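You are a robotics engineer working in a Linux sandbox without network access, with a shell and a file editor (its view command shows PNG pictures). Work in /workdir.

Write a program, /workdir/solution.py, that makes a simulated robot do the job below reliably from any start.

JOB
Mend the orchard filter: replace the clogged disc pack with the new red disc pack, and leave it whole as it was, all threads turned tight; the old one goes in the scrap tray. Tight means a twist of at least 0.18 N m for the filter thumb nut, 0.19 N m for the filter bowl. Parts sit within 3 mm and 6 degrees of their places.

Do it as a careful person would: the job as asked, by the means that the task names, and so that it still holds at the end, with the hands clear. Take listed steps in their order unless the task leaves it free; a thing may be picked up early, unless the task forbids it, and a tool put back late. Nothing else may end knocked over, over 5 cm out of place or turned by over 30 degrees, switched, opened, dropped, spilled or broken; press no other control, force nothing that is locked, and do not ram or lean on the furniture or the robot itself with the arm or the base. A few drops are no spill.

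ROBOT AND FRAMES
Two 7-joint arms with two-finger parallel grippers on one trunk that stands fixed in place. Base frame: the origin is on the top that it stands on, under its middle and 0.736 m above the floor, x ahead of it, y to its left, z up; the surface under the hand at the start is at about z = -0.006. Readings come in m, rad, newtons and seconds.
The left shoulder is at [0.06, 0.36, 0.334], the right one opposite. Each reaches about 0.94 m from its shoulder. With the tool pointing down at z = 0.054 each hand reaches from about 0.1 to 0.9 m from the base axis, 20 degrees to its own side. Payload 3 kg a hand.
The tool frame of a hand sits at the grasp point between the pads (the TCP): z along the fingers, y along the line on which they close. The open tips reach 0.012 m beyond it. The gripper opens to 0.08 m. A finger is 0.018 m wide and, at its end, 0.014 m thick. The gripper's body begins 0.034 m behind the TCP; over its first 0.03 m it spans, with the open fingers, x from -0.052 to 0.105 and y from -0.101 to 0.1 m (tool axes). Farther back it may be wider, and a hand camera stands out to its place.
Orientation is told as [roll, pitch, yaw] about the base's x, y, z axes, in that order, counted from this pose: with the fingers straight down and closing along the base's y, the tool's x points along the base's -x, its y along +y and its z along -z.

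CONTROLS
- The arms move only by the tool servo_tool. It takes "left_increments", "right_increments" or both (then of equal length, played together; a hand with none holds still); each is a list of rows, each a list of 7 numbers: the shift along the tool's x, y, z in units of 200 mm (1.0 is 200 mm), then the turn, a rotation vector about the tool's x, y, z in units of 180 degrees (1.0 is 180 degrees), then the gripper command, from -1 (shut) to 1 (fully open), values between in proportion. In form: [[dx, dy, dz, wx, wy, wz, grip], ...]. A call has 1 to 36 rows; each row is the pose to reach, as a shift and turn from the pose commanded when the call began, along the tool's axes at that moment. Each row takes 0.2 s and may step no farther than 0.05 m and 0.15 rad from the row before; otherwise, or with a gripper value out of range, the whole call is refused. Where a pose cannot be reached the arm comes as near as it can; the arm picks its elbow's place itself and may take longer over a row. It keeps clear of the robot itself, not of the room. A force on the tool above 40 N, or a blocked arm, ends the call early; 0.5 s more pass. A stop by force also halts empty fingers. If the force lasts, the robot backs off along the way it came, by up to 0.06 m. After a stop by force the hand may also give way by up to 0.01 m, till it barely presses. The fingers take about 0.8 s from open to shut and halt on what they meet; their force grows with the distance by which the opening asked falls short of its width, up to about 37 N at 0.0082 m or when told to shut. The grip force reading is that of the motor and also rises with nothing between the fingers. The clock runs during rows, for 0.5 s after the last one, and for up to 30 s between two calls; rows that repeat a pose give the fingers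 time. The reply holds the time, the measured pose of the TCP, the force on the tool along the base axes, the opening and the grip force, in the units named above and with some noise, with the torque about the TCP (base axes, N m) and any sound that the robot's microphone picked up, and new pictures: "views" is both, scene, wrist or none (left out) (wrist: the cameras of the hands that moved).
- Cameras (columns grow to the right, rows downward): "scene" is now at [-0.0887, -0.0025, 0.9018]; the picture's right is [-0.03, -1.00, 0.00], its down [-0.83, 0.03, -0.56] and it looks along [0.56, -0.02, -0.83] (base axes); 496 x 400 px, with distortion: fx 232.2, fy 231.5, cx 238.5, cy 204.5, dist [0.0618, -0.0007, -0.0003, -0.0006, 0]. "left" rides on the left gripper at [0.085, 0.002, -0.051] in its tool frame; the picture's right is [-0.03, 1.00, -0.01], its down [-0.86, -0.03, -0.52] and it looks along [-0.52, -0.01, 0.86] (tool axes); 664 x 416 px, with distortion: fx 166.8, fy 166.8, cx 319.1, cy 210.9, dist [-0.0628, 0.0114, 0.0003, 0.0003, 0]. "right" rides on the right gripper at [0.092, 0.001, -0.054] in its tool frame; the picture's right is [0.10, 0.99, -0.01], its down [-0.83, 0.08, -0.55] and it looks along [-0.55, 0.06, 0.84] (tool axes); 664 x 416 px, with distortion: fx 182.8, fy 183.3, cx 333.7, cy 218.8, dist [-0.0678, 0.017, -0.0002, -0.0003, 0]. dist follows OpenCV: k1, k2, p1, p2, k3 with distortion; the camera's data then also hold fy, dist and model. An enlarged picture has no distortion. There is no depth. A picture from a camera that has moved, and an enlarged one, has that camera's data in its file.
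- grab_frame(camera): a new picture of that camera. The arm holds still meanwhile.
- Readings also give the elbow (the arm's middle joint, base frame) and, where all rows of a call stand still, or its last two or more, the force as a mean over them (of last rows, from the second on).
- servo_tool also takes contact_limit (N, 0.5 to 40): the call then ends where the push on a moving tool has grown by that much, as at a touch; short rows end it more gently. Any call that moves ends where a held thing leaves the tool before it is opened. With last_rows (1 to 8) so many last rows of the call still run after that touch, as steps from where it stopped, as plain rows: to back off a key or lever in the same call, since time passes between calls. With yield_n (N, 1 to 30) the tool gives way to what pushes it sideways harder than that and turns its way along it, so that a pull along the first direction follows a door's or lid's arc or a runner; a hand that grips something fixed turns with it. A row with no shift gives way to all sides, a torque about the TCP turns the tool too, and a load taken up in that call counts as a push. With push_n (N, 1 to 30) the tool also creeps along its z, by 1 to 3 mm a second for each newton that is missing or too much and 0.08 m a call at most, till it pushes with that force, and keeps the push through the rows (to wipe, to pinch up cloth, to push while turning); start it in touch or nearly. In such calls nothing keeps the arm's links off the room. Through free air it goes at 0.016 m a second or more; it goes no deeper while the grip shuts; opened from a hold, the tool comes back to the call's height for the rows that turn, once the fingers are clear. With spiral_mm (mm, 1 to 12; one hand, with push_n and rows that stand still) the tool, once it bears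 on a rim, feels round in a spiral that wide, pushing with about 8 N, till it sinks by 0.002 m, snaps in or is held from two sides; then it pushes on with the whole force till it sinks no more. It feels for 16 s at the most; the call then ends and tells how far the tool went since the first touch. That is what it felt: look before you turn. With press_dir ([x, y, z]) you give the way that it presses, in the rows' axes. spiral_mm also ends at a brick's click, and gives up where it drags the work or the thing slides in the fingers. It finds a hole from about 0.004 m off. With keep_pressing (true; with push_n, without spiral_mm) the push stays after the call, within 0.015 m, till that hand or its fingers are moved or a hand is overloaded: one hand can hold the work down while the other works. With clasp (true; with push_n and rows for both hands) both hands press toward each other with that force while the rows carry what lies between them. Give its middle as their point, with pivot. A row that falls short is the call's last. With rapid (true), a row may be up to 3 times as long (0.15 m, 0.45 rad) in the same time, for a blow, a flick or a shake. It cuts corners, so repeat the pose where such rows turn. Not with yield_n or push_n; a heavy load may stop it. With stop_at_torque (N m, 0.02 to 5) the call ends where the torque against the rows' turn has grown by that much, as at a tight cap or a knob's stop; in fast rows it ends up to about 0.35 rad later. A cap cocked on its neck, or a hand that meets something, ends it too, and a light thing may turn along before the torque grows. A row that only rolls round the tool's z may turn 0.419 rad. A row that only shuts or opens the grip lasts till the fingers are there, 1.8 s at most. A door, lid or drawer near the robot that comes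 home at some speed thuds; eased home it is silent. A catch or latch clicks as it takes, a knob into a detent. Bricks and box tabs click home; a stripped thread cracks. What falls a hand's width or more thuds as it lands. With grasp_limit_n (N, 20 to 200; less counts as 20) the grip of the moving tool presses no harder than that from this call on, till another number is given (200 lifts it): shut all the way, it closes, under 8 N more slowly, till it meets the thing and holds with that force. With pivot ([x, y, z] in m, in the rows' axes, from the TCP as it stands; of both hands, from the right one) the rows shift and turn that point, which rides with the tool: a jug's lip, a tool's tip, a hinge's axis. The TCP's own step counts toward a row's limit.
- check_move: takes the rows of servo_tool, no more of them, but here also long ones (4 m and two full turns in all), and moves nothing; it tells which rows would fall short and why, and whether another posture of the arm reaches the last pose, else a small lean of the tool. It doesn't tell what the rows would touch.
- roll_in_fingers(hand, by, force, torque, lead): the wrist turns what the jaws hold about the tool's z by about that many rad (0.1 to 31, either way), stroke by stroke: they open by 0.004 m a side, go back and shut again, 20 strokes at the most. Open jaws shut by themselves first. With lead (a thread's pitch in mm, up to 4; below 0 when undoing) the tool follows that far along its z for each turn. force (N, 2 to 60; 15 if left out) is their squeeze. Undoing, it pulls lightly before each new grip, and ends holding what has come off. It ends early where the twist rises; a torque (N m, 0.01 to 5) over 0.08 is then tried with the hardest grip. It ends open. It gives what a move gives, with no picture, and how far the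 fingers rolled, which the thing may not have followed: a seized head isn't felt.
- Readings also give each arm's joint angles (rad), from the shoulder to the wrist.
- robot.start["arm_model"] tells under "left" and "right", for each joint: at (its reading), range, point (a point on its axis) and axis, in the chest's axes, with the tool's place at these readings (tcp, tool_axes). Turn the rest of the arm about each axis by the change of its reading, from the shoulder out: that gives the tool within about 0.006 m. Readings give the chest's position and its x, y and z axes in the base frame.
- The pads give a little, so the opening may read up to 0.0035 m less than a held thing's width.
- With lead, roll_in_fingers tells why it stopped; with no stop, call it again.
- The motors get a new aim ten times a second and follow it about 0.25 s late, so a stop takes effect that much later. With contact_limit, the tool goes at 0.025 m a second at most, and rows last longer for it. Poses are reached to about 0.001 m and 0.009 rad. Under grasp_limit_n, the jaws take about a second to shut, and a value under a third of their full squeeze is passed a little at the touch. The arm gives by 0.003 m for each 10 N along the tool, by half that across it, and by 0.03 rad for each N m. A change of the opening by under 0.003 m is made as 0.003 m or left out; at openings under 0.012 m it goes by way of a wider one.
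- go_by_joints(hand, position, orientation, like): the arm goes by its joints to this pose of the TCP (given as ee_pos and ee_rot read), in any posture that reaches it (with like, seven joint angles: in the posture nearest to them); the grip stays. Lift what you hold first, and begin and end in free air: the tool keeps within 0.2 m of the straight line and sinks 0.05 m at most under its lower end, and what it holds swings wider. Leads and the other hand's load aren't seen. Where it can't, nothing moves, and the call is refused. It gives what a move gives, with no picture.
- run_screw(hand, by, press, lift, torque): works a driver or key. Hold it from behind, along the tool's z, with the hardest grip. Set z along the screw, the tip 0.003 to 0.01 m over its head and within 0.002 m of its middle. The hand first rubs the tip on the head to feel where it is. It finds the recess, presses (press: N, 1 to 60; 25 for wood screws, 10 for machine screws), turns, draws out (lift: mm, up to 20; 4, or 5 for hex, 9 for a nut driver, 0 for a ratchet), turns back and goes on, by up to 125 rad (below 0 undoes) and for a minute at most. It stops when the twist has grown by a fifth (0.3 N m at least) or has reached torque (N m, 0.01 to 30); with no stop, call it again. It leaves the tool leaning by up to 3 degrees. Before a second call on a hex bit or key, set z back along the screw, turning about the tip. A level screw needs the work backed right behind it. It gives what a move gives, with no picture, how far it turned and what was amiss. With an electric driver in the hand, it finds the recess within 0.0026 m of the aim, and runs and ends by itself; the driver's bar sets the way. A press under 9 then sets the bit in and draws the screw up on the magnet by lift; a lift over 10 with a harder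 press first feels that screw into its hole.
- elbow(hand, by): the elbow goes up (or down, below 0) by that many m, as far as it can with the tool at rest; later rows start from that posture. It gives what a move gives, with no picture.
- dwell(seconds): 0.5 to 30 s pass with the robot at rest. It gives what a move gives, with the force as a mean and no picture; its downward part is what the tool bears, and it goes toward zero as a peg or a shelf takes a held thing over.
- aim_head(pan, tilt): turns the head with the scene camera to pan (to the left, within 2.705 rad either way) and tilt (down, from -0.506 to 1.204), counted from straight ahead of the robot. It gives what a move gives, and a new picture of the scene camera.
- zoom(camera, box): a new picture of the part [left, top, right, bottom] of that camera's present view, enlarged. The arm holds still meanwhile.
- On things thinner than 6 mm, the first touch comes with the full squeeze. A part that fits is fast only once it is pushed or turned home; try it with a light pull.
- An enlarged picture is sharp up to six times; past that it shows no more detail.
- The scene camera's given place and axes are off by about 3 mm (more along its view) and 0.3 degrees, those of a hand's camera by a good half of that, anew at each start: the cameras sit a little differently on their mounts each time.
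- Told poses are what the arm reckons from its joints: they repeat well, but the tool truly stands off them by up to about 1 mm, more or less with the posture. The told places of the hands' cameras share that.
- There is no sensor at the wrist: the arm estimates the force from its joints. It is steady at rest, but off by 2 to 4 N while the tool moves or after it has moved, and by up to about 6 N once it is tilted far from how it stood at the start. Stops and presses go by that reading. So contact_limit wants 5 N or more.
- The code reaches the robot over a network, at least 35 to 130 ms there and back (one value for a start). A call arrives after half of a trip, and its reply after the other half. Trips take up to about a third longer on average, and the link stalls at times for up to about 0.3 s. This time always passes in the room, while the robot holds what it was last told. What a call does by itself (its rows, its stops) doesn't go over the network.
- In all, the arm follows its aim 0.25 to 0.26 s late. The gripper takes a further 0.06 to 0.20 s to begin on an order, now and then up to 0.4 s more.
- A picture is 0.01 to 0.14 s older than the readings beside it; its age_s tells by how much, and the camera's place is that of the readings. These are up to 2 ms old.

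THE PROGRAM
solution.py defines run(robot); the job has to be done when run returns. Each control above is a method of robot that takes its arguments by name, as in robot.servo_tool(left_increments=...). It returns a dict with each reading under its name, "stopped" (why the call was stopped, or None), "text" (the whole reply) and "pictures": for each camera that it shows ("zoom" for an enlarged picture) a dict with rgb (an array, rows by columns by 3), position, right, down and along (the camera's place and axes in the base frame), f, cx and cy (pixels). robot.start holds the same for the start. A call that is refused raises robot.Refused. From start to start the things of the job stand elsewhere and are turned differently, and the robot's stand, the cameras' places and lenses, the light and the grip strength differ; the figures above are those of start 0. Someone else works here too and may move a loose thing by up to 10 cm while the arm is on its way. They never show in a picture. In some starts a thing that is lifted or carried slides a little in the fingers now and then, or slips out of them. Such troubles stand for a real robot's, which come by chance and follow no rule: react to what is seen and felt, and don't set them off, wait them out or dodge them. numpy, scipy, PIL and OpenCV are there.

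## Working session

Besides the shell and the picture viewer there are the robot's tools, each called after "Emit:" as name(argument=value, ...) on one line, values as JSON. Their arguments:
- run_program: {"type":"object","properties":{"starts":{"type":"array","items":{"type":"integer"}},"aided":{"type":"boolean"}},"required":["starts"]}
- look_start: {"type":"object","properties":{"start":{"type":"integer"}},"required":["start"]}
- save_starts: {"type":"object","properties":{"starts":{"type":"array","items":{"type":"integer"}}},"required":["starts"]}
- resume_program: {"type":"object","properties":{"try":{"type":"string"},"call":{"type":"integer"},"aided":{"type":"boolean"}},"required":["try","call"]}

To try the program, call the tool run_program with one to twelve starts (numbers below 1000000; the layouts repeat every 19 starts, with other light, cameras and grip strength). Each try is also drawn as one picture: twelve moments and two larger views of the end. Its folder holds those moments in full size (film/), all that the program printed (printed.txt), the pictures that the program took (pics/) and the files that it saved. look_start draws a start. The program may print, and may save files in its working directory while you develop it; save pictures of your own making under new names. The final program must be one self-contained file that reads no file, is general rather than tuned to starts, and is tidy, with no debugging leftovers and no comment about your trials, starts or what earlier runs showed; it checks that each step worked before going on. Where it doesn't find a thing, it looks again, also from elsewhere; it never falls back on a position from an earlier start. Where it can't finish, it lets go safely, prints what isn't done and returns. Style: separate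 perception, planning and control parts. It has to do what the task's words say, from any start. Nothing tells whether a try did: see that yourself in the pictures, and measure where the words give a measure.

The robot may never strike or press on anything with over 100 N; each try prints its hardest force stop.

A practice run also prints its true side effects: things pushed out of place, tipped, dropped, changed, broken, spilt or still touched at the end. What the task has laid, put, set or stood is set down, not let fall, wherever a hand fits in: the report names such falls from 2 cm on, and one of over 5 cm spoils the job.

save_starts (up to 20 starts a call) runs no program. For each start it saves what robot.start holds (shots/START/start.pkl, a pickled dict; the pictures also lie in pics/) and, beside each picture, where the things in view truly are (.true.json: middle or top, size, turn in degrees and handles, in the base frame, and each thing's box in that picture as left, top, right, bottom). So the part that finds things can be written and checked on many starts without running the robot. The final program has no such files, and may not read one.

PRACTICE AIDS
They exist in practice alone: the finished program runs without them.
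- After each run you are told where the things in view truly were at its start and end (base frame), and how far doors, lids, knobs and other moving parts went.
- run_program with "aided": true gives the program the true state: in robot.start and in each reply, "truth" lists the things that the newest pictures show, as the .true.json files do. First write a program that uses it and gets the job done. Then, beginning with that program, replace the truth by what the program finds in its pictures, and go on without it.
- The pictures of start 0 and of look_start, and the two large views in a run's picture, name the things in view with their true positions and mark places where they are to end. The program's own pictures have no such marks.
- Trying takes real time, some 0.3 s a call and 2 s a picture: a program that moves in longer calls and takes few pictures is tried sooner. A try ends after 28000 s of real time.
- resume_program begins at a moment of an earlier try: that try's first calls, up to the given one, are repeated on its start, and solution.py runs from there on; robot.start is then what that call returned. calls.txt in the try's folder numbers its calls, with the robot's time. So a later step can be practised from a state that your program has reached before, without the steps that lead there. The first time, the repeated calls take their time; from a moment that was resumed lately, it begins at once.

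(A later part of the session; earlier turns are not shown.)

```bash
        elif isinstance(part,Part): info=f'off {1000*(r.p-getattr(a[2],"p",a[2]))} lean {r.lean/DEGREE:.1f} '+_err(part,r)
        else: info=1000*r.p
        log('  ',name,part.name if part else '',_SUP,info,f'{t:.1f}s'); return r
    globals()[name]=g
for _n in [n for n in list(globals()) if n.startswith('find_') or n=='read_packs']: _wrap_find(_n)
def _wrap(cls,name):
    f=getattr(cls,name)
    def g(s,*a,**k):
        if name!='approach': log(name,*[x.name for x in a if isinstance(x,Thing)])
        try: r=f(s,*a,**k)
        except Trouble as e:
            if not hasattr(e,'seen'): e.seen=1; log('TROUBLE',e)
            raise
        if name=='approach': log('   at',np.round(1000*r.p),'yaw %.0f tilt %.0f'%(yaw_of(r)/DEGREE,tilt_of(r)/DEGREE),'gaps',np.round(1000*s.bench.gaps([r],np.zeros((0,3)),[SPINDLE,*s.bench.stack],MARGINS)[:,0]) if HEAD in s.bench.places else '','q',np.array(s.arm.reading('joint angles')))
        return r
    setattr(cls,name,g)
for _n in ('get_ready','survey','approach','remove','install','take_off','pick_up','park','scrap','put_on','screw_on','unscrew','finish'): _wrap(Job,_n)
_run=run
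def run(robot):
    try: _run(_Proxy(robot))
    except Exception: log(traceback.format_exc()); print('CRASH',traceback.format_exc()[-300:])
E
cat > dev/build.sh <<'E'
cd /workdir; if [ "$1" = final ]; then cat src/*.py > solution.py; else cat src/*.py dev/hooks.py $1 > solution.py; fi; python3 -m py_compile solution.py && rm -rf __pycache__; wc -l solution.py
E
python3 - <<'E'
s=open('/workdir/src/50_plan.py').read()
s=s.replace('''    def everything(self):
        return''','''    def everything(self):
        if HEAD not in self.places:
            return self.places
        return''')
open('/workdir/src/50_plan.py','w').write(s)
s=open('/workdir/src/35_find.py').read()
s=s.replace('''    fit = search(picture, part.shape, spins(part, Pose(guess)),''','''    shape = [KNOB] if part is BOWL else part.shape[:2]
    fit = search(picture, shape, spins(part, Pose(guess)),''')
open('/workdir/src/35_find.py','w').write(s)
E
sh dev/build.sh; cd dev; cat > t4.py <<'E'
from lib import *
ims=[]
for s in range(19):
    L=log13(s); p=Picture(L['survey2']['pictures']['zoom']); t=time.time()
    o=Overview(p,-0.005); b=Bench()
    for th in (HEAD,BOARD,TRAY): b.places[th]=o.find_flat(th); o.explain(th,b.places[th])
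    b.places[RED]=Pose(o.spots_like(RED)[0]+0.008*UP)
    for th,P in b.everything().items(): o.explain(th,P)
    b.clutter,b.on_table=o.clutter(),o.on_table
    im=cv2.resize(sample(p.rgb,p.project(o.ground))[::-1,::-1,::-1].astype(np.uint8),None,fx=2,fy=2)
    px=lambda q:(int((0.5-q[1])*400),int((0.95-q[0])*400))
    def mark(T,col): cv2.circle(im,px(T.p),8,col,-1); cv2.line(im,px(T@(.1*Y)),px(T@(-.1*Y)),col,1); cv2.line(im,px(T.p),px(T@(.1*X)),col,1)
    row=[]
    for part,col in ((BOWL,(255,255,0)),(NUT,(0,0,0)),(COLLAR,(255,255,255)),(BLUE,(255,0,0)),(YELLOW,(0,255,255)),(CLOGGED,(0,80,160))):
        seat=b.seat(part); g=b.grips(part,seat,b.tilt_for(part)); hold=g[0].inverse()@seat; b.stack.pop()
        if part is CLOGGED: mark(g[0],(255,0,255))
        k=(b.scrappings if part is CLOGGED else b.parkings)(part,hold); row+=[f'{len(g)}/{len(k)}']
        if k: b.places[part]=k[0]@hold; mark(k[0],col)
    g=b.grips(RED,b.places[RED],SIDE_TILT)
    if g: mark(g[0],(0,0,255))
    print(s,*row,round(tilt_of(k[0])/DEGREE) if k else None,len(g),round(time.time()-t,1))
    ims.append(im)
mont('/workdir/my/a.png',ims,5,400)
E
python3 t4.py
```

```text
1314 solution.py
0 19/301 19/264 19/306 19/151 18/196 17/107 42 0 2.2
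1 19/446 19/532 19/434 19/314 20/177 20/94 42 11 1.9
2 19/190 19/387 19/322 19/265 20/152 20/93 34 15 1.9
3 20/923 20/657 20/554 20/473 11/194 11/10 42 8 1.6
4 19/326 19/180 19/188 19/125 18/135 18/107 34 6 2.1
5 19/169 19/383 19/396 19/382 20/207 20/96 42 18 1.9
6 19/320 19/757 19/577 19/546 14/223 13/121 34 21 2.4
7 19/252 19/581 19/469 19/352 20/320 20/110 42 16 2.1
8 19/422 19/487 19/346 19/256 20/205 20/125 42 13 2.1
9 19/307 19/266 19/149 19/138 21/267 21/50 34 12 1.9
10 19/359 19/312 19/315 19/335 21/202 21/120 42 21 1.9
11 19/477 19/433 19/255 19/213 16/137 15/98 34 21 2.1
12 19/721 18/173 18/125 15/113 10/115 9/60 34 7 1.8
13 19/676 19/276 19/139 19/172 16/114 16/110 42 9 1.7
14 19/227 19/596 19/483 19/392 19/224 17/131 34 12 1.7
15 19/474 19/134 19/143 19/70 20/165 17/17 26 9 1.9
16 19/582 19/332 19/288 19/175 14/228 14/16 34 13 1.7
17 19/340 19/480 19/340 19/218 19/142 18/126 34 21 2.2
18 19/365 19/319 19/263 19/229 21/255 21/143 42 11 1.9
```

View /workdir/my/a.png

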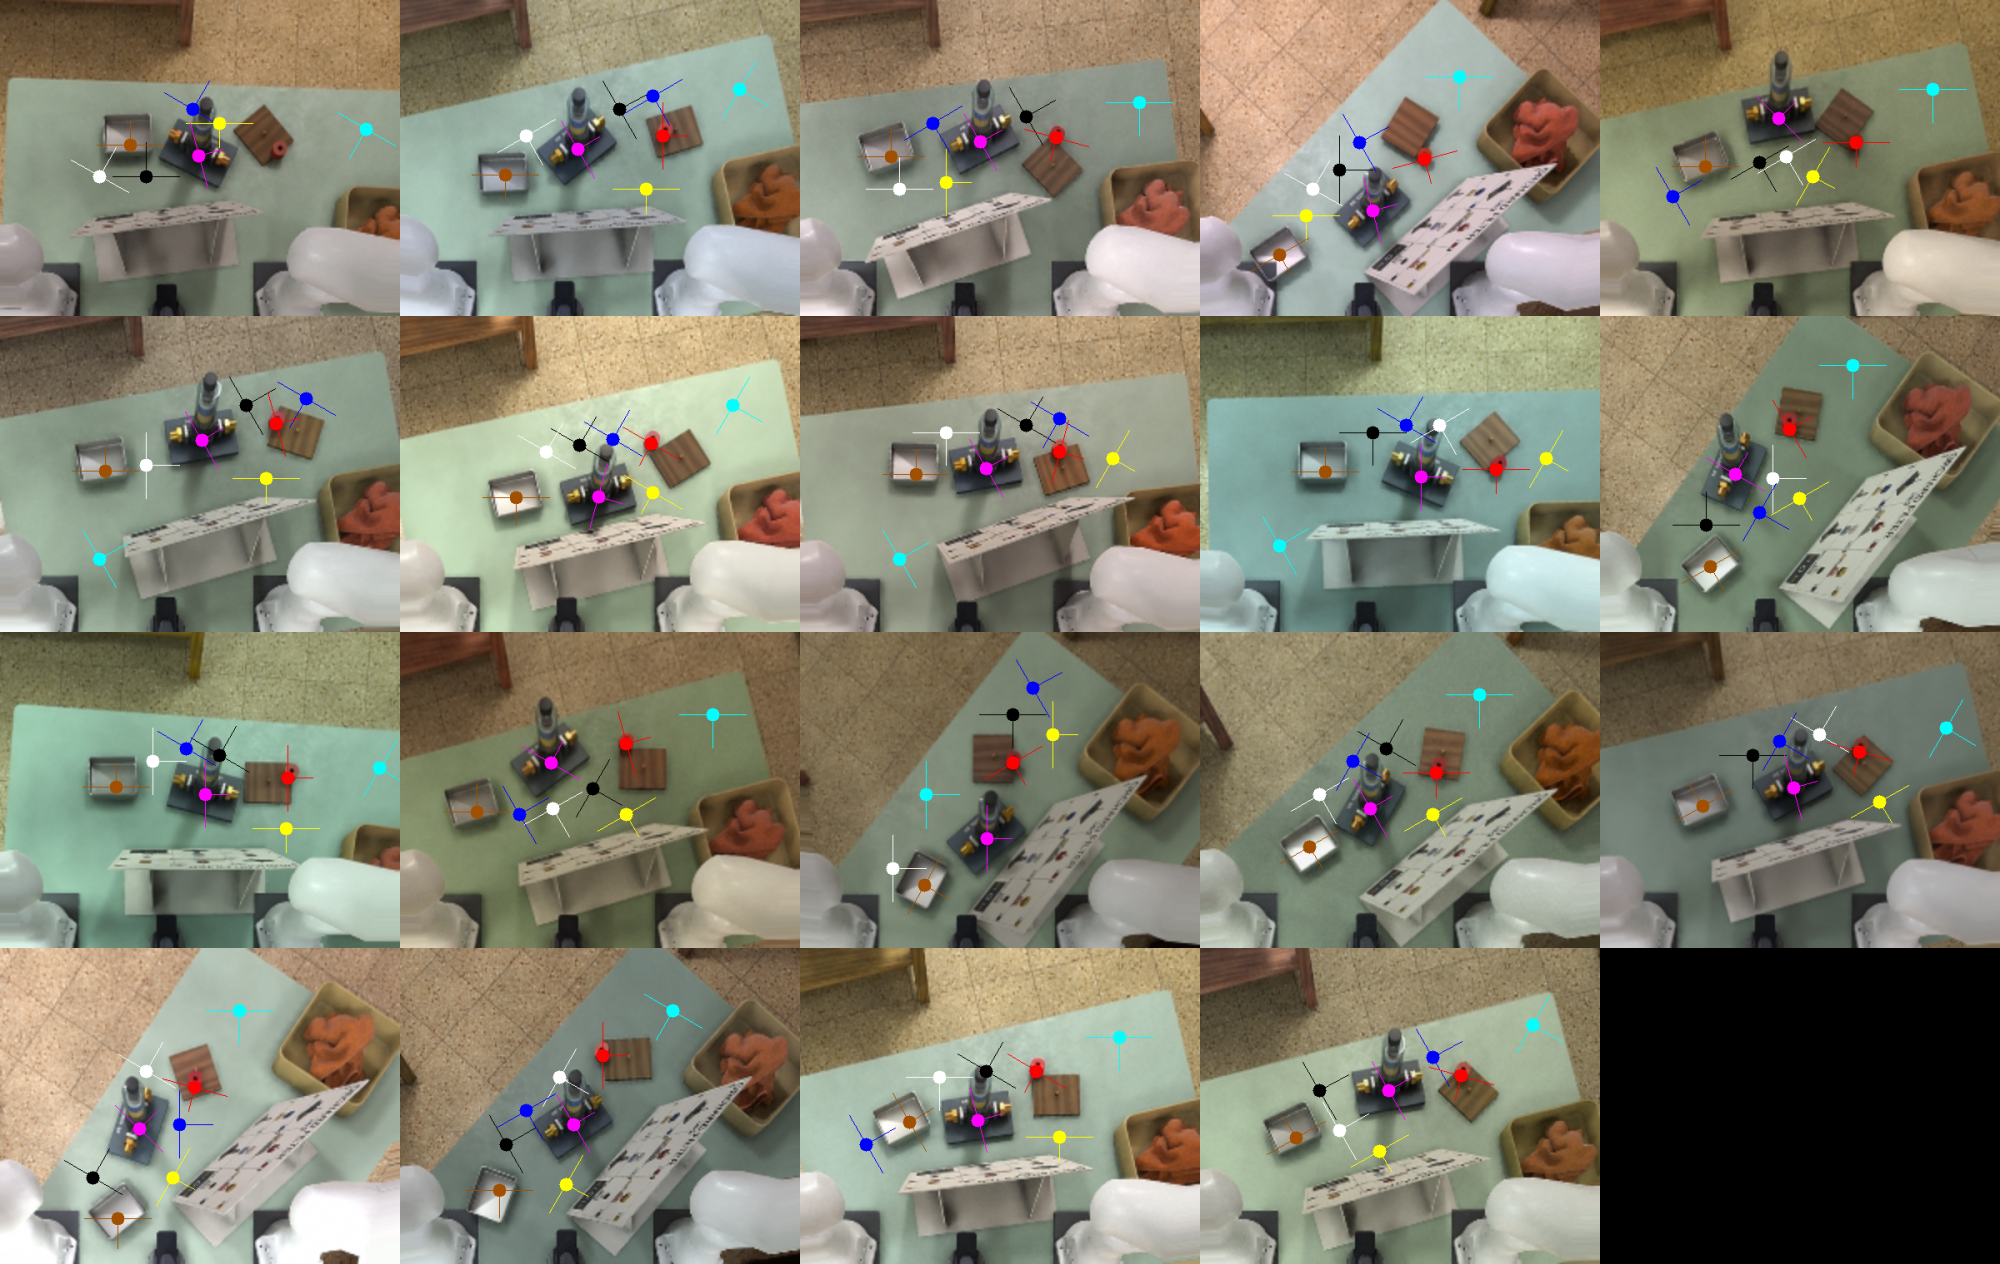

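```bash
cd /workdir && ls && cat dev/build.sh && wc -l src/*.py && cat src/10_head.py src/20_things.py
```

```text
dev
my
pics
runs
shots
solution.py
src
start0
cd /workdir; if [ "$1" = final ]; then cat src/*.py > solution.py; else cat src/*.py dev/hooks.py $1 > solution.py; fi; python3 -m py_compile solution.py && rm -rf __pycache__; wc -l solution.py
  161 src/10_head.py
   92 src/20_things.py
  153 src/30_picture.py
  158 src/35_find.py
  218 src/50_plan.py
  140 src/70_control.py
  319 src/80_job.py
 1241 total
"""Mends the orchard filter: swaps the clogged disc pack for the red one and screws it shut again.

After some geometry and the makes of the things come perception, planning and control.
Lengths are in metres and angles in radians; places are in the base frame unless said otherwise.
"""
import itertools
import math
from dataclasses import dataclass

import cv2
import numpy as np
from scipy import ndimage
from scipy.spatial.transform import Rotation

# ==================================================================================================
# Geometry
# ==================================================================================================

X, Y, UP = np.eye(3)
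DEGREE = math.pi / 180


def unit(vector):
    return vector / np.maximum(np.linalg.norm(vector, axis=-1, keepdims=True), 1e-12)


def turn(rotation_vector):
    return Rotation.from_rotvec(rotation_vector).as_matrix()


def heading(angle):
    return np.array([math.cos(angle), math.sin(angle), 0.0])


def bearing(vector):
    return math.atan2(vector[1], vector[0])


def apart(a, b):
    """The level distance between places."""
    return np.linalg.norm((a - b)[..., :2], axis=-1)


def lattice(reach, step):
    """Shifts on a grid that fills the box of the given half sizes."""
    counts = np.round(np.asarray(reach) / step).astype(int)
    return np.array(list(itertools.product(*(range(-n, n + 1) for n in counts)))) * step


def around(centre, radius):
    return centre + radius * unit(lattice((1, 1, 1), 1))


def polygon(radius, sides):
    return radius * np.array([heading(2 * math.pi * k / sides) for k in range(sides)])


def rectangle(length, width):
    return np.array([[1, 1, 0], [-1, 1, 0], [-1, -1, 0], [1, -1, 0]]) * [length / 2, width / 2, 0]


def rounded(length, width, radius):
    centres = rectangle(length - 2 * radius, width - 2 * radius)
    return np.array([centre + radius * heading((2 * k + step) * math.pi / 4)
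                     for k, centre in enumerate(centres) for step in range(3)])


def block(outline, low, high):
    """The lower and upper corners of an upright block."""
    return np.array([outline + low * UP, outline + high * UP])


def box_skin(xs, ys, zs, spacing):
    """Points all over the faces of a box, given by its extent along each axis."""
    ticks = [np.linspace(a, b, math.ceil((b - a) / spacing) + 1) for a, b in (xs, ys, zs)]
    return np.array([point for point in itertools.product(*ticks)
                     if any(value in ends for value, ends in zip(point, (xs, ys, zs)))])


class Pose:
    """A rigid placement: position p and rotation R."""

    def __init__(self, p=(0.0, 0.0, 0.0), R=np.eye(3)):
        self.p = np.array(p, float)
        self.R = np.array(R, float)

    def __matmul__(self, other):
        if isinstance(other, Pose):
            return Pose(self.p + self.R @ other.p, self.R @ other.R)
        return np.asarray(other) @ self.R.T + self.p

    def inverse(self):
        return Pose(-self.R.T @ self.p, self.R.T)

    def shifted(self, shift):
        return Pose(self.p + shift, self.R)

    def at_height(self, z):
        return Pose([self.p[0], self.p[1], z], self.R)

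    def step_to(self, other):
        """The shift and the rotation vector, in this pose's axes, that lead to the other."""
        step = self.inverse() @ other
        return step.p, Rotation.from_matrix(step.R).as_rotvec()

    @property
    def axis(self):
        return self.R[:, 2]

    @property
    def lean(self):
        """The angle between the z axis and the vertical, whichever end is up."""
        return math.acos(min(1.0, abs(self.R[2, 2])))


class Edges:
    """Samples along a solid's edges: point, direction, and the normals of the faces that meet.

    With a window (height and radius) they show only through that round opening on the z axis.
    """

    def __init__(self, lines, spacing, window=None):
        samples = []
        for start, end, first, second in lines:
            count = max(1, round(np.linalg.norm(end - start) / spacing))
            samples += [(start + (end - start) * (k + 0.5) / count, unit(end - start), first, second)
                        for k in range(count)]
        self.samples = np.array(samples)
        self.window = window

    def seen_from(self, eye):
        """The samples at which one face is turned to the eye and the other away."""
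        points = self.samples[:, 0]
        sight = eye - points
        first, second = (np.sum(sight * self.samples[:, k], axis=1) > 0 for k in (2, 3))
        shown = first != second
        if self.window:
            height, radius = self.window
            shown &= apart(points + sight * (height - points[:, 2:]) / sight[:, 2:], 0) < radius
        return self.samples[shown]


def solid(layers, spacing=0.002):
    """The edges of the solid that spans a rising series of level, counterclockwise polygons."""
    layers = np.asarray(layers)
    ahead = np.roll(layers, -1, axis=1)
    walls = unit(np.cross((ahead - layers)[:-1], np.diff(layers, axis=0)))
    lid = np.broadcast_to(UP, walls[:1].shape)
    faces = np.concatenate([-lid, walls, lid])
    rims = (layers, ahead, faces[:-1], faces[1:])
    ribs = (layers[:-1], layers[1:], walls, np.roll(walls, 1, axis=1))
    return Edges([line for group in (rims, ribs)
                  for line in zip(*(array.reshape(-1, 3) for array in group))], spacing)


def rim(corners, face, spacing=0.002, window=None):
    """A closed line on a face, which shows whenever that face is turned to the eye."""
    return Edges([(a, b, face, 0 * UP) for a, b in zip(corners, np.roll(corners, -1, axis=0))],
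                 spacing, window)


# ==================================================================================================
# The things
#
# A shape is a list of Edges, by which a thing is found; a bulk is a list of blocks, which the hand
# keeps clear of; a colour gives the ranges of the three measures of Picture.colours.
# ==================================================================================================

ANY = (-9, 9)


@dataclass(frozen=True, eq=False)
class Thing:
    name: str
    shape: list
    bulk: list
    colour: tuple


@dataclass(frozen=True, eq=False)
class Part(Thing):
    """A part of the filter. Its origin is the middle of the body that the fingers take."""
    width: float            # of that body
    sides: int              # of that body
    foot: float             # from the origin down to where it stands
    grip: float             # from the origin up to the TCP that holds it
    pitch: float = 0.0      # of its thread
    top: float = 0.0        # from the origin up to its upper face


def ring(name, colour, width, height, bore, sides, grip, pitch=0.0):
    half, outer, inner = height / 2, polygon(width / 2, sides), polygon(bore / 2, sides)
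    body = block(outer, -half, half)
    shape = [solid(body), rim(outer + half * UP, UP, 0.004), rim(inner + half * UP, UP),
             rim(inner - half * UP, UP, window=(half, 0.45 * bore))]
    return Part(name, shape, [body], colour, width, sides, half, grip, pitch, half)


def disc_pack(name, colour):
    return ring(name + " disc pack", colour, 0.042, 0.022, 0.0135, 32, grip=0.008)


BLACK = ((-0.3, 0.2), (-0.2, 0.35), (-9, 0.0))
RED = disc_pack("red", ((0.55, 9), (-0.45, 0.4), ANY))
YELLOW = disc_pack("yellow", ((-0.1, 0.3), (-9, -0.55), (-0.4, 9)))
BLUE = disc_pack("blue", ((-9, -0.2), (0.4, 9), ANY))
CLOGGED = disc_pack("clogged", ((0.05, 0.4), (-0.5, -0.1), (-9, 0.0)))
COLLAR = ring("collar", ((-0.1, 0.15), (-0.15, 0.1), (0.15, 9)), 0.042, 0.010, 0.012, 32, grip=0.009)
NUT = ring("thumb nut", BLACK, 0.030, 0.016, 0.0085, 10, grip=0.007, pitch=0.0015)

KNOB = solid([polygon(radius, 12) + z * UP for radius, z in
              ((0.0156, -0.009), (0.016, -0.0086), (0.016, 0.0086), (0.0156, 0.009))])
BOWL = Part("bowl", [KNOB, solid(block(polygon(0.0293, 24), -0.130, -0.112), 0.004)],
            [block(polygon(0.030, 12), -0.130, -0.009), block(polygon(0.016, 12), -0.009, 0.009)],
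            BLACK, width=0.032, sides=12, foot=0.130, grip=0.006, pitch=0.003, top=0.009)

# Heights over the foot of the filter head.
BOWL_SEAT, STACK_SEAT, SPINDLE_STEP, SPINDLE_TIP = 0.056, 0.068, 0.143, 0.1565
THREAD_LENGTH = 0.0096

PLATE = block(rectangle(0.2, 0.13), 0, 0.012)
HEAD = Thing("filter", [solid(PLATE, 0.008)],
             [PLATE, block(rectangle(0.2, 0.04), 0, BOWL_SEAT), block(polygon(0.036, 12), 0, 0.066)],
             ((-0.4, 0.05), (-0.1, 0.4), (-9, -0.45)))
SPINDLE = Thing("spindle", [], [block(polygon(0.008, 8), 0, SPINDLE_TIP)], (ANY, ANY, ANY))
TRAY_FLOOR, TRAY_RIM = 0.004, 0.03
TRAY_BODY = np.array([rounded(0.135, 0.105, 0.007), rounded(0.14, 0.11, 0.009) + TRAY_RIM * UP])
TRAY_WALLS = [np.roll(block(rectangle(0.137, 0.107), 0, TRAY_RIM), k, axis=1)[:, :2] for k in range(4)]
TRAY = Thing("scrap tray", [solid(TRAY_BODY, 0.01), rim(TRAY_BODY[1], UP, 0.02)],
             [block(rectangle(0.14, 0.11), 0, TRAY_FLOOR), *TRAY_WALLS],
             ((-0.12, 0.1), (-0.15, 0.08), (-0.35, 9)))
BOARD_BODY = block(rectangle(0.14, 0.12), 0, 0.008)
BOARD = Thing("spares board", [solid(BOARD_BODY, 0.008)],
              [BOARD_BODY, block(polygon(0.008, 8), 0, 0.018)], ((0.12, 0.6), (-0.6, -0.18), (-9, 0.0)))


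def spindle_above(height):
    """The shape of as much of the spindle as stands out of a stack that high; the tip is its origin."""
    layers = [(0.005, height + 0.002), (0.005, SPINDLE_STEP)] if height < SPINDLE_STEP - 0.004 else []
    thread = [(0.004, SPINDLE_STEP + 0.003), (0.004, SPINDLE_TIP - 0.001), (0.0032, SPINDLE_TIP)]
    return [solid([polygon(radius, 16) + (z - SPINDLE_TIP) * UP for radius, z in profile], 0.0015)
            for profile in (layers, thread) if profile] + [rim(polygon(0.0032, 16), UP)]


# The clearest edges of the open finger pads, in the tool's frame.
PADS = [Edges([(np.multiply(a, [1, side, 1]), np.multiply(b, [1, side, 1]), X, 0 * X)
               for side in (-1, 1)
               for a, b in (((0.009, 0.04925, -0.004), (0.009, 0.04925, 0.008)),
                            ((0.009, 0.040, 0.00956), (0.009, 0.048, 0.00956)),
                            ((-0.009, 0.0407, -0.0052), (-0.009, 0.0467, -0.0052)),
                            ((-0.009, 0.0401, -0.005), (-0.009, 0.0401, -0.001)))], 0.001)]
```

```bash
cd /workdir && cat src/30_picture.py src/35_find.py
```

```text
# ==================================================================================================
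# Perception
# ==================================================================================================


class Camera:
    """A camera's place and lens."""

    def __init__(self, data):
        axes = np.column_stack([data["right"], data["down"], data["along"]])
        self.pose = Pose(data["position"], Rotation.from_matrix(axes).as_matrix())
        self.focal = np.array([data["f"], data.get("fy", data["f"])])
        self.centre = np.array([data["cx"], data["cy"]])
        self.radial = data["dist"][:2] if "dist" in data else (0.0, 0.0)
        self.size = np.array(data["rgb"].shape[1::-1])

    def project(self, points):
        local = (np.asarray(points) - self.pose.p) @ self.pose.R
        flat = local[..., :2] / np.maximum(local[..., 2:], 1e-3)
        if any(self.radial):
            r2 = np.sum(flat ** 2, axis=-1, keepdims=True)
            flat = flat * (1 + r2 * (self.radial[0] + r2 * self.radial[1]))
        return self.centre + self.focal * flat

    def contains(self, pixels):
        return np.all((pixels >= 1) & (pixels <= self.size - 2), axis=-1)

    def pixels_per_metre(self, point):
        return self.focal[0] / max((point - self.pose.p) @ self.pose.axis, 0.02)

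    def box_round(self, points):
        """The box to enlarge so that the points fill the picture, at most six times."""
        pixels = self.project(points)
        low, high = pixels.min(axis=0), pixels.max(axis=0)
        half = self.size / 2 * np.clip(np.max((high - low) / self.size), 1 / 6, 1)
        middle = np.clip((low + high) / 2, half, self.size - half)
        return [int(round(v)) for v in (*(middle - half), *(middle + half))]


def sample(image, pixels):
    """The image's values at a two-dimensional array of pixel places."""
    return cv2.remap(image, pixels.astype(np.float32), None, cv2.INTER_LINEAR,
                     borderMode=cv2.BORDER_REPLICATE)


class Picture(Camera):
    """An enlarged picture, with the means to find edges and colours in it."""

    def __init__(self, data):
        super().__init__(data)
        self.rgb = data["rgb"].astype(np.float32)
        self.smooth = cv2.GaussianBlur(self.rgb, (0, 0), 1.0)
        self._directions = {}

    def colours(self, points):
        """At each point the logarithms of red and of blue over green, and of the brightness."""
        red, green, blue = np.moveaxis(sample(self.smooth, self.project(points)), -1, 0) + 5
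        usual = np.median(self.smooth.mean(axis=2)) + 5
        return np.log(np.stack([red / green, blue / green, (red + green + blue) / 3 / usual], axis=-1))

    def likeness(self, thing, points):
        """For a two-dimensional array of points, how much each has the thing's colour (0 to 1)."""
        colours = self.colours(points)
        excess = (colours - np.clip(colours, *np.transpose(thing.colour))) / (0.1, 0.1, 0.2)
        return self.contains(self.project(points)) / (1 + np.sum(excess ** 2, axis=-1))

    def directions(self, sigma):
        """Per pixel the doubled angle of the edge there, as a vector that fades for weak edges."""
        if sigma not in self._directions:
            gy, gx = np.gradient(cv2.GaussianBlur(np.log(self.rgb + 25), (0, 0), sigma), axis=(0, 1))
            xx, yy, xy = (np.sum(a * b, axis=2) for a, b in ((gx, gx), (gy, gy), (gx, gy)))
            total = xx + yy + (0.05 / math.hypot(sigma, 1)) ** 2
            self._directions[sigma] = np.dstack([(xx - yy) / total, 2 * xy / total])
        return self._directions[sigma]

    def outline(self, shape, pose):
        """The shape's outline: its points in the base frame and their normals in the picture."""
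        eye = pose.inverse() @ self.pose.p
        samples = np.concatenate([edges.seen_from(eye) for edges in shape])
        points, ahead = pose @ samples[:, 0], pose @ (samples[:, 0] + 1e-4 * samples[:, 1])
        along = unit(self.project(ahead) - self.project(points))
        return points, np.column_stack([-along[:, 1], along[:, 0]])

    def agreement(self, shape, pose, shifts, step):
        """For each shift of the pose, how well the outline follows edges, from -1 to 1."""
        points, normals = self.outline(shape, pose)
        blur = max(1.0, 0.4 * step * self.pixels_per_metre(pose.p + shifts.mean(axis=0)))
        doubled = np.column_stack([normals[:, 0] ** 2 - normals[:, 1] ** 2, 2 * normals.prod(axis=1)])
        pixels = self.project(points + shifts[:, None])
        match = np.sum(sample(self.directions(round(blur)), pixels) * doubled, axis=2)
        return np.mean(match * self.contains(pixels), axis=1)

    def nearest_edges(self, pixels, normals, reach):
        """Along each normal: the distance to the clearest edge nearby, and its weight (0 to 1)."""
        steps, spacing = np.linspace(-reach - 1, reach + 1, 2 * round(2 * reach) + 5, retstep=True)
        line = pixels[:, None] + steps[:, None] * normals[:, None]
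        aside = np.column_stack([normals[:, 1], -normals[:, 0]])[:, None]
        profile = np.mean([sample(self.smooth, line + k * aside) for k in (-2, 0, 2)], axis=0)
        slope = np.linalg.norm(np.gradient(profile, spacing, axis=1), axis=2)
        level = ndimage.maximum_filter1d(profile.mean(axis=2), 13, axis=1) + 25
        peak = slope >= ndimage.maximum_filter1d(slope, 3, axis=1)
        clarity = peak * slope / (slope + 0.05 * level)
        best = 1 + np.argmax((clarity * np.exp(-0.5 * (steps / reach) ** 2))[:, 1:-1], axis=1)
        rows = np.arange(len(pixels))
        before, at, after = (slope[rows, best + k] for k in (-1, 0, 1))
        fine = np.clip(0.5 * (before - after) / np.minimum(before - 2 * at + after, -1e-6), -1, 1)
        weight = np.clip((clarity[rows, best] - 0.15) / 0.35, 0, 1) * self.contains(pixels)
        return steps[best] + fine * spacing, weight


@dataclass
class Fit:
    pose: Pose
    support: float      # the share of the outline that lies on edges


def refine(picture, shape, pose, slack, reach):
    """Pulls the shape's outline onto the edges within reach of it.

    slack tells how far the pose may plausibly be off: three shifts and three turns in its own axes.
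    """
    start, support = pose, 0.0
    stiffness = np.diag(1 / np.maximum(slack, 1e-6) ** 2)
    for shrink in (1, 1, 0.7, 0.7, 0.5, 0.35, 0.25, 0.2, 0.15, 0.15):
        points, normals = picture.outline(shape, pose)
        pixels, scale = picture.project(points), picture.pixels_per_metre(pose.p)
        span = max(2.0, max(0.0003, shrink * reach) * scale)
        gap, weight = picture.nearest_edges(pixels, normals, span)
        support = np.mean(weight * np.exp(-0.5 * (gap / max(0.8, 0.00025 * scale)) ** 2))
        motions = [*pose.R.T, *(np.cross(axis, points - pose.p) for axis in pose.R.T)]
        slopes = np.column_stack([np.sum((picture.project(points + 1e-5 * motion) - pixels) * normals,
                                         axis=1) / 1e-5 for motion in motions])
        weight = weight / (1 + (2 * gap / span) ** 2) ** 2 / (0.5 * span) ** 2
        change = np.linalg.solve(stiffness + slopes.T @ (slopes * weight[:, None]),
                                 slopes.T @ (weight * gap) + stiffness @ np.hstack(pose.step_to(start)))
        pose = pose @ Pose(change[:3], turn(change[3:]))
    return Fit(pose, float(support))


def search(picture, shape, poses, shifts, step, slack, keep=4):
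    """The best fit of the shape among the given poses, each tried at all shifts."""
    ranked = []
    for pose in poses:
        scores = picture.agreement(shape, pose, shifts, step)
        for _ in range(math.ceil(keep / len(poses))):
            best = np.argmax(scores)
            ranked.append((scores[best], pose.shifted(shifts[best])))
            scores[np.linalg.norm(shifts - shifts[best], axis=1) < 2.5 * step] = -np.inf
    ranked.sort(key=lambda entry: -entry[0])
    fits = [refine(picture, shape, pose, slack, 1.5 * step) for _, pose in ranked[:keep]]
    return max(fits, key=lambda fit: fit.support)


CELL = 0.005
GRID = np.dstack(np.meshgrid(np.arange(0, 0.95, CELL), np.arange(-0.7, 0.5, CELL), 0, indexing="ij"))
TALLEST = 0.28      # of the things on the table that are no part of the job


def cells_of(points):
    """The rows and the columns of the grid under the points."""
    cells = np.rint((points[..., :2] - GRID[0, 0, :2]) / CELL).astype(int)
    return tuple(np.moveaxis(np.clip(cells, 0, np.array(GRID.shape[:2]) - 1), -1, 0))


def filled(size, corners):
    """A mask of the convex hull of the corners, which are given as column and row."""
    hull = cv2.convexHull(np.rint(corners).astype(np.int32).reshape(-1, 2))
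    return cv2.fillConvexPoly(np.zeros(size, np.uint8), hull, 1) > 0


def depth_in(mask):
    """For each cell of the grid, how far it lies inside the mask."""
    return ndimage.distance_transform_edt(mask) * CELL


class Overview:
    """What one picture of the whole table tells."""

    def __init__(self, picture, table):
        self.picture = picture
        self.ground = GRID + table * UP
        self.explained = self._bare_pixels()
        self.bare = self._on_grid(self.explained)
        self.on_table = depth_in(filled(self.bare.shape, np.argwhere(self.bare)[:, ::-1])) > 0.015

    def _bare_pixels(self):
        """The wide, even patches that have the hue which prevails in front of the robot."""
        tone = np.log(self.picture.smooth + 5)
        hue = tone - tone.mean(axis=2, keepdims=True)
        slope = np.linalg.norm(np.gradient(tone, axis=(0, 1)), axis=(0, 3))
        front = filled(slope.shape, self.picture.project(rectangle(0.3, 0.8) + 0.45 * X))
        off = np.linalg.norm(hue - np.median(hue[front & (slope < 0.03)], axis=0), axis=2)
        even = ndimage.binary_opening(((slope < 0.04) & (off < 0.05)) | ((slope < 0.1) & (off < 0.035)))
        labels, count = ndimage.label(even)
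        patches = np.arange(1, count + 1)
        good = ((ndimage.sum(even, labels, patches) > 150)
                & (np.array(ndimage.median(off, labels, patches)) < 0.033))
        return ndimage.binary_dilation(np.isin(labels, patches[good]))

    def _on_grid(self, mask, height=0.0):
        pixels = self.picture.project(self.ground + height * UP)
        return (sample(mask.astype(np.float32), pixels) > 0.5) & self.picture.contains(pixels)

    def _unexplained(self):
        return self.on_table & ~self._on_grid(self.explained)

    def explain(self, thing, pose):
        """Marks the pixels that a known thing accounts for."""
        for corners in thing.bulk:
            widened = around(pose @ corners.reshape(-1, 1, 3), 0.012)
            self.explained |= filled(self.explained.shape, self.picture.project(widened))

    def find_flat(self, thing):
        """The pose of a wide, four-cornered thing that stands on the table, or None."""
        top = thing.bulk[0][1]
        alike = ndimage.uniform_filter(self.picture.likeness(thing, self.ground + top.mean(axis=0)), 19)
        places = self.ground[(depth_in(self._unexplained()) > 0.65 * top[:, 1].max()) & (alike > 0.45)]
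        if not len(places):
            return None
        poses = [Pose(R=turn(angle * UP)) for angle in np.arange(0, 180, 5) * DEGREE]
        fit = search(self.picture, thing.shape, poses, places, CELL, (0.01, 0.01, 0, 0, 0, 0.1), keep=2)
        return fit.pose if fit.support > 0.4 else None

    def spots_like(self, part, count=3):
        """The likeliest places of a loose part, going by its colour and size."""
        raised = self.ground + part.foot * UP
        alike = self.picture.likeness(part, raised) * ~self._on_grid(self._bare_pixels(), part.foot)
        near, wide = (ndimage.gaussian_filter(alike, k * part.width / CELL) for k in (0.22, 0.7))
        score = (near - wide) * (depth_in(depth_in(self._unexplained()) < 0.04) > 0.045) * self.on_table
        spots = []
        while len(spots) < count and score.max() > 0.2:
            spots.append(raised[np.unravel_index(np.argmax(score), score.shape)])
            score[apart(raised, spots[-1]) < 0.04] = 0
        return spots

    def clutter(self):
        """For each cell, the greatest height that an unknown thing there can have."""
        explained = ndimage.binary_closing(self.explained, iterations=3) | self.explained
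        heights = np.zeros(self.bare.shape)
        for height in np.arange(0, TALLEST, CELL):
            heights[~self._on_grid(explained, height)] = height + CELL
        return heights * (self.on_table & ~self._on_grid(explained))


def spins(part, pose):
    """The pose in as many turns about its axis as the part's flats call for."""
    count = 4 if part.sides < 20 else 1
    return [pose @ Pose(R=turn(2 * math.pi * k / count / part.sides * UP)) for k in range(count)]


def has_colour(picture, part, pose):
    face = polygon(0.35 * part.width, 16) + part.top * np.sign(pose.axis @ (picture.pose.p - pose.p)) * UP
    return picture.likeness(part, pose @ face[None]).mean() > 0.15


def find_upright(picture, part, guess, reach):
    """The pose of a part that stands upright within reach of the guess, or None."""
    step = reach / 6
    shape = [KNOB] if part is BOWL else part.shape[:2]
    fit = search(picture, shape, spins(part, Pose(guess)), lattice([reach] * 3, step), step,
                 (0.01, 0.01, 0.01, 0, 0, 0.3), keep=6)
    return fit.pose if fit.support > 0.5 and has_colour(picture, part, fit.pose) else None


def find_loose(picture, part, guess):
    """The pose of a part that stands, leans or lies near the guess, or None."""
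    leans = [(0, 0), *((lean, way) for lean in (15, 30) for way in range(0, 360, 45)),
             *((90, way) for way in range(0, 360, 20))]
    poses = [Pose(guess, turn(lean * DEGREE * heading(way * DEGREE))) for lean, way in leans]
    poses = [spun for pose in poses for spun in spins(part, pose)[::2]
             if pose.axis @ (picture.pose.p - guess) > 0]
    fit = search(picture, part.shape, poses, lattice((0.021, 0.021, 0.012), 0.003) + 0.006 * UP, 0.003,
                 (0.01, 0.01, 0.01, 0.3, 0.3, 0.3), keep=10)
    return fit.pose if fit.support > 0.55 and has_colour(picture, part, fit.pose) else None


def find_held(picture, part, tool, hold):
    """The pose of a held part in the tool's frame, or None. It may have slid and turned since hold."""
    expected = Pose(hold.p * [1, 0, 1], hold.R)
    for reach, step, tilts in ((0.002, 0.001, [0]), (0.014, 0.001, range(-60, 61, 4))):
        poses = [tool @ Pose(expected.p, turn(tilt * DEGREE * Y) @ expected.R) for tilt in tilts]
        fit = search(picture, part.shape, poses, lattice((reach, 0, reach), step) @ tool.R.T, step,
                     (0.005, 0.0005, 0.005, 0.003, 0.1, 0.1), keep=6)
        if fit.support > 0.6:
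            break
    return tool.inverse() @ fit.pose if fit.support > 0.45 else None


def find_spindle(picture, guess, stack_height):
    """The place of the spindle's tip near the guess, or None."""
    fit = search(picture, spindle_above(stack_height), [Pose(guess)], lattice((0.01, 0.01, 0), 0.0005),
                 0.0005, (0.005, 0.005, 0, 0, 0, 0))
    return fit.pose.p if fit.support > 0.5 else None


def find_pads(picture, tool):
    """The pose at which the hand camera sees the open pads, in the tool's frame, or None."""
    fit = search(picture, PADS, [tool], lattice([0.005] * 3, 0.001), 0.001, [0.003] * 3 + [0.004] * 3)
    return tool.inverse() @ fit.pose if fit.support > 0.8 else None


def read_packs(picture, head):
    """The disc packs on the spindle, from the lowest up, by the colours of their near sides."""
    facing = bearing(picture.pose.p - head.p)
    side = np.array([heading(facing + angle) for angle in np.linspace(-0.6, 0.6, 9)]) * RED.width / 2
    points = head.p + side + (STACK_SEAT + RED.foot * np.array([1, 3, 5]))[:, None, None] * UP
    alike = {pack: picture.likeness(pack, points).mean(axis=1) for pack in (CLOGGED, YELLOW, BLUE)}
    return max(itertools.permutations(alike),
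               key=lambda order: sum(alike[pack][level] for level, pack in enumerate(order)))
```

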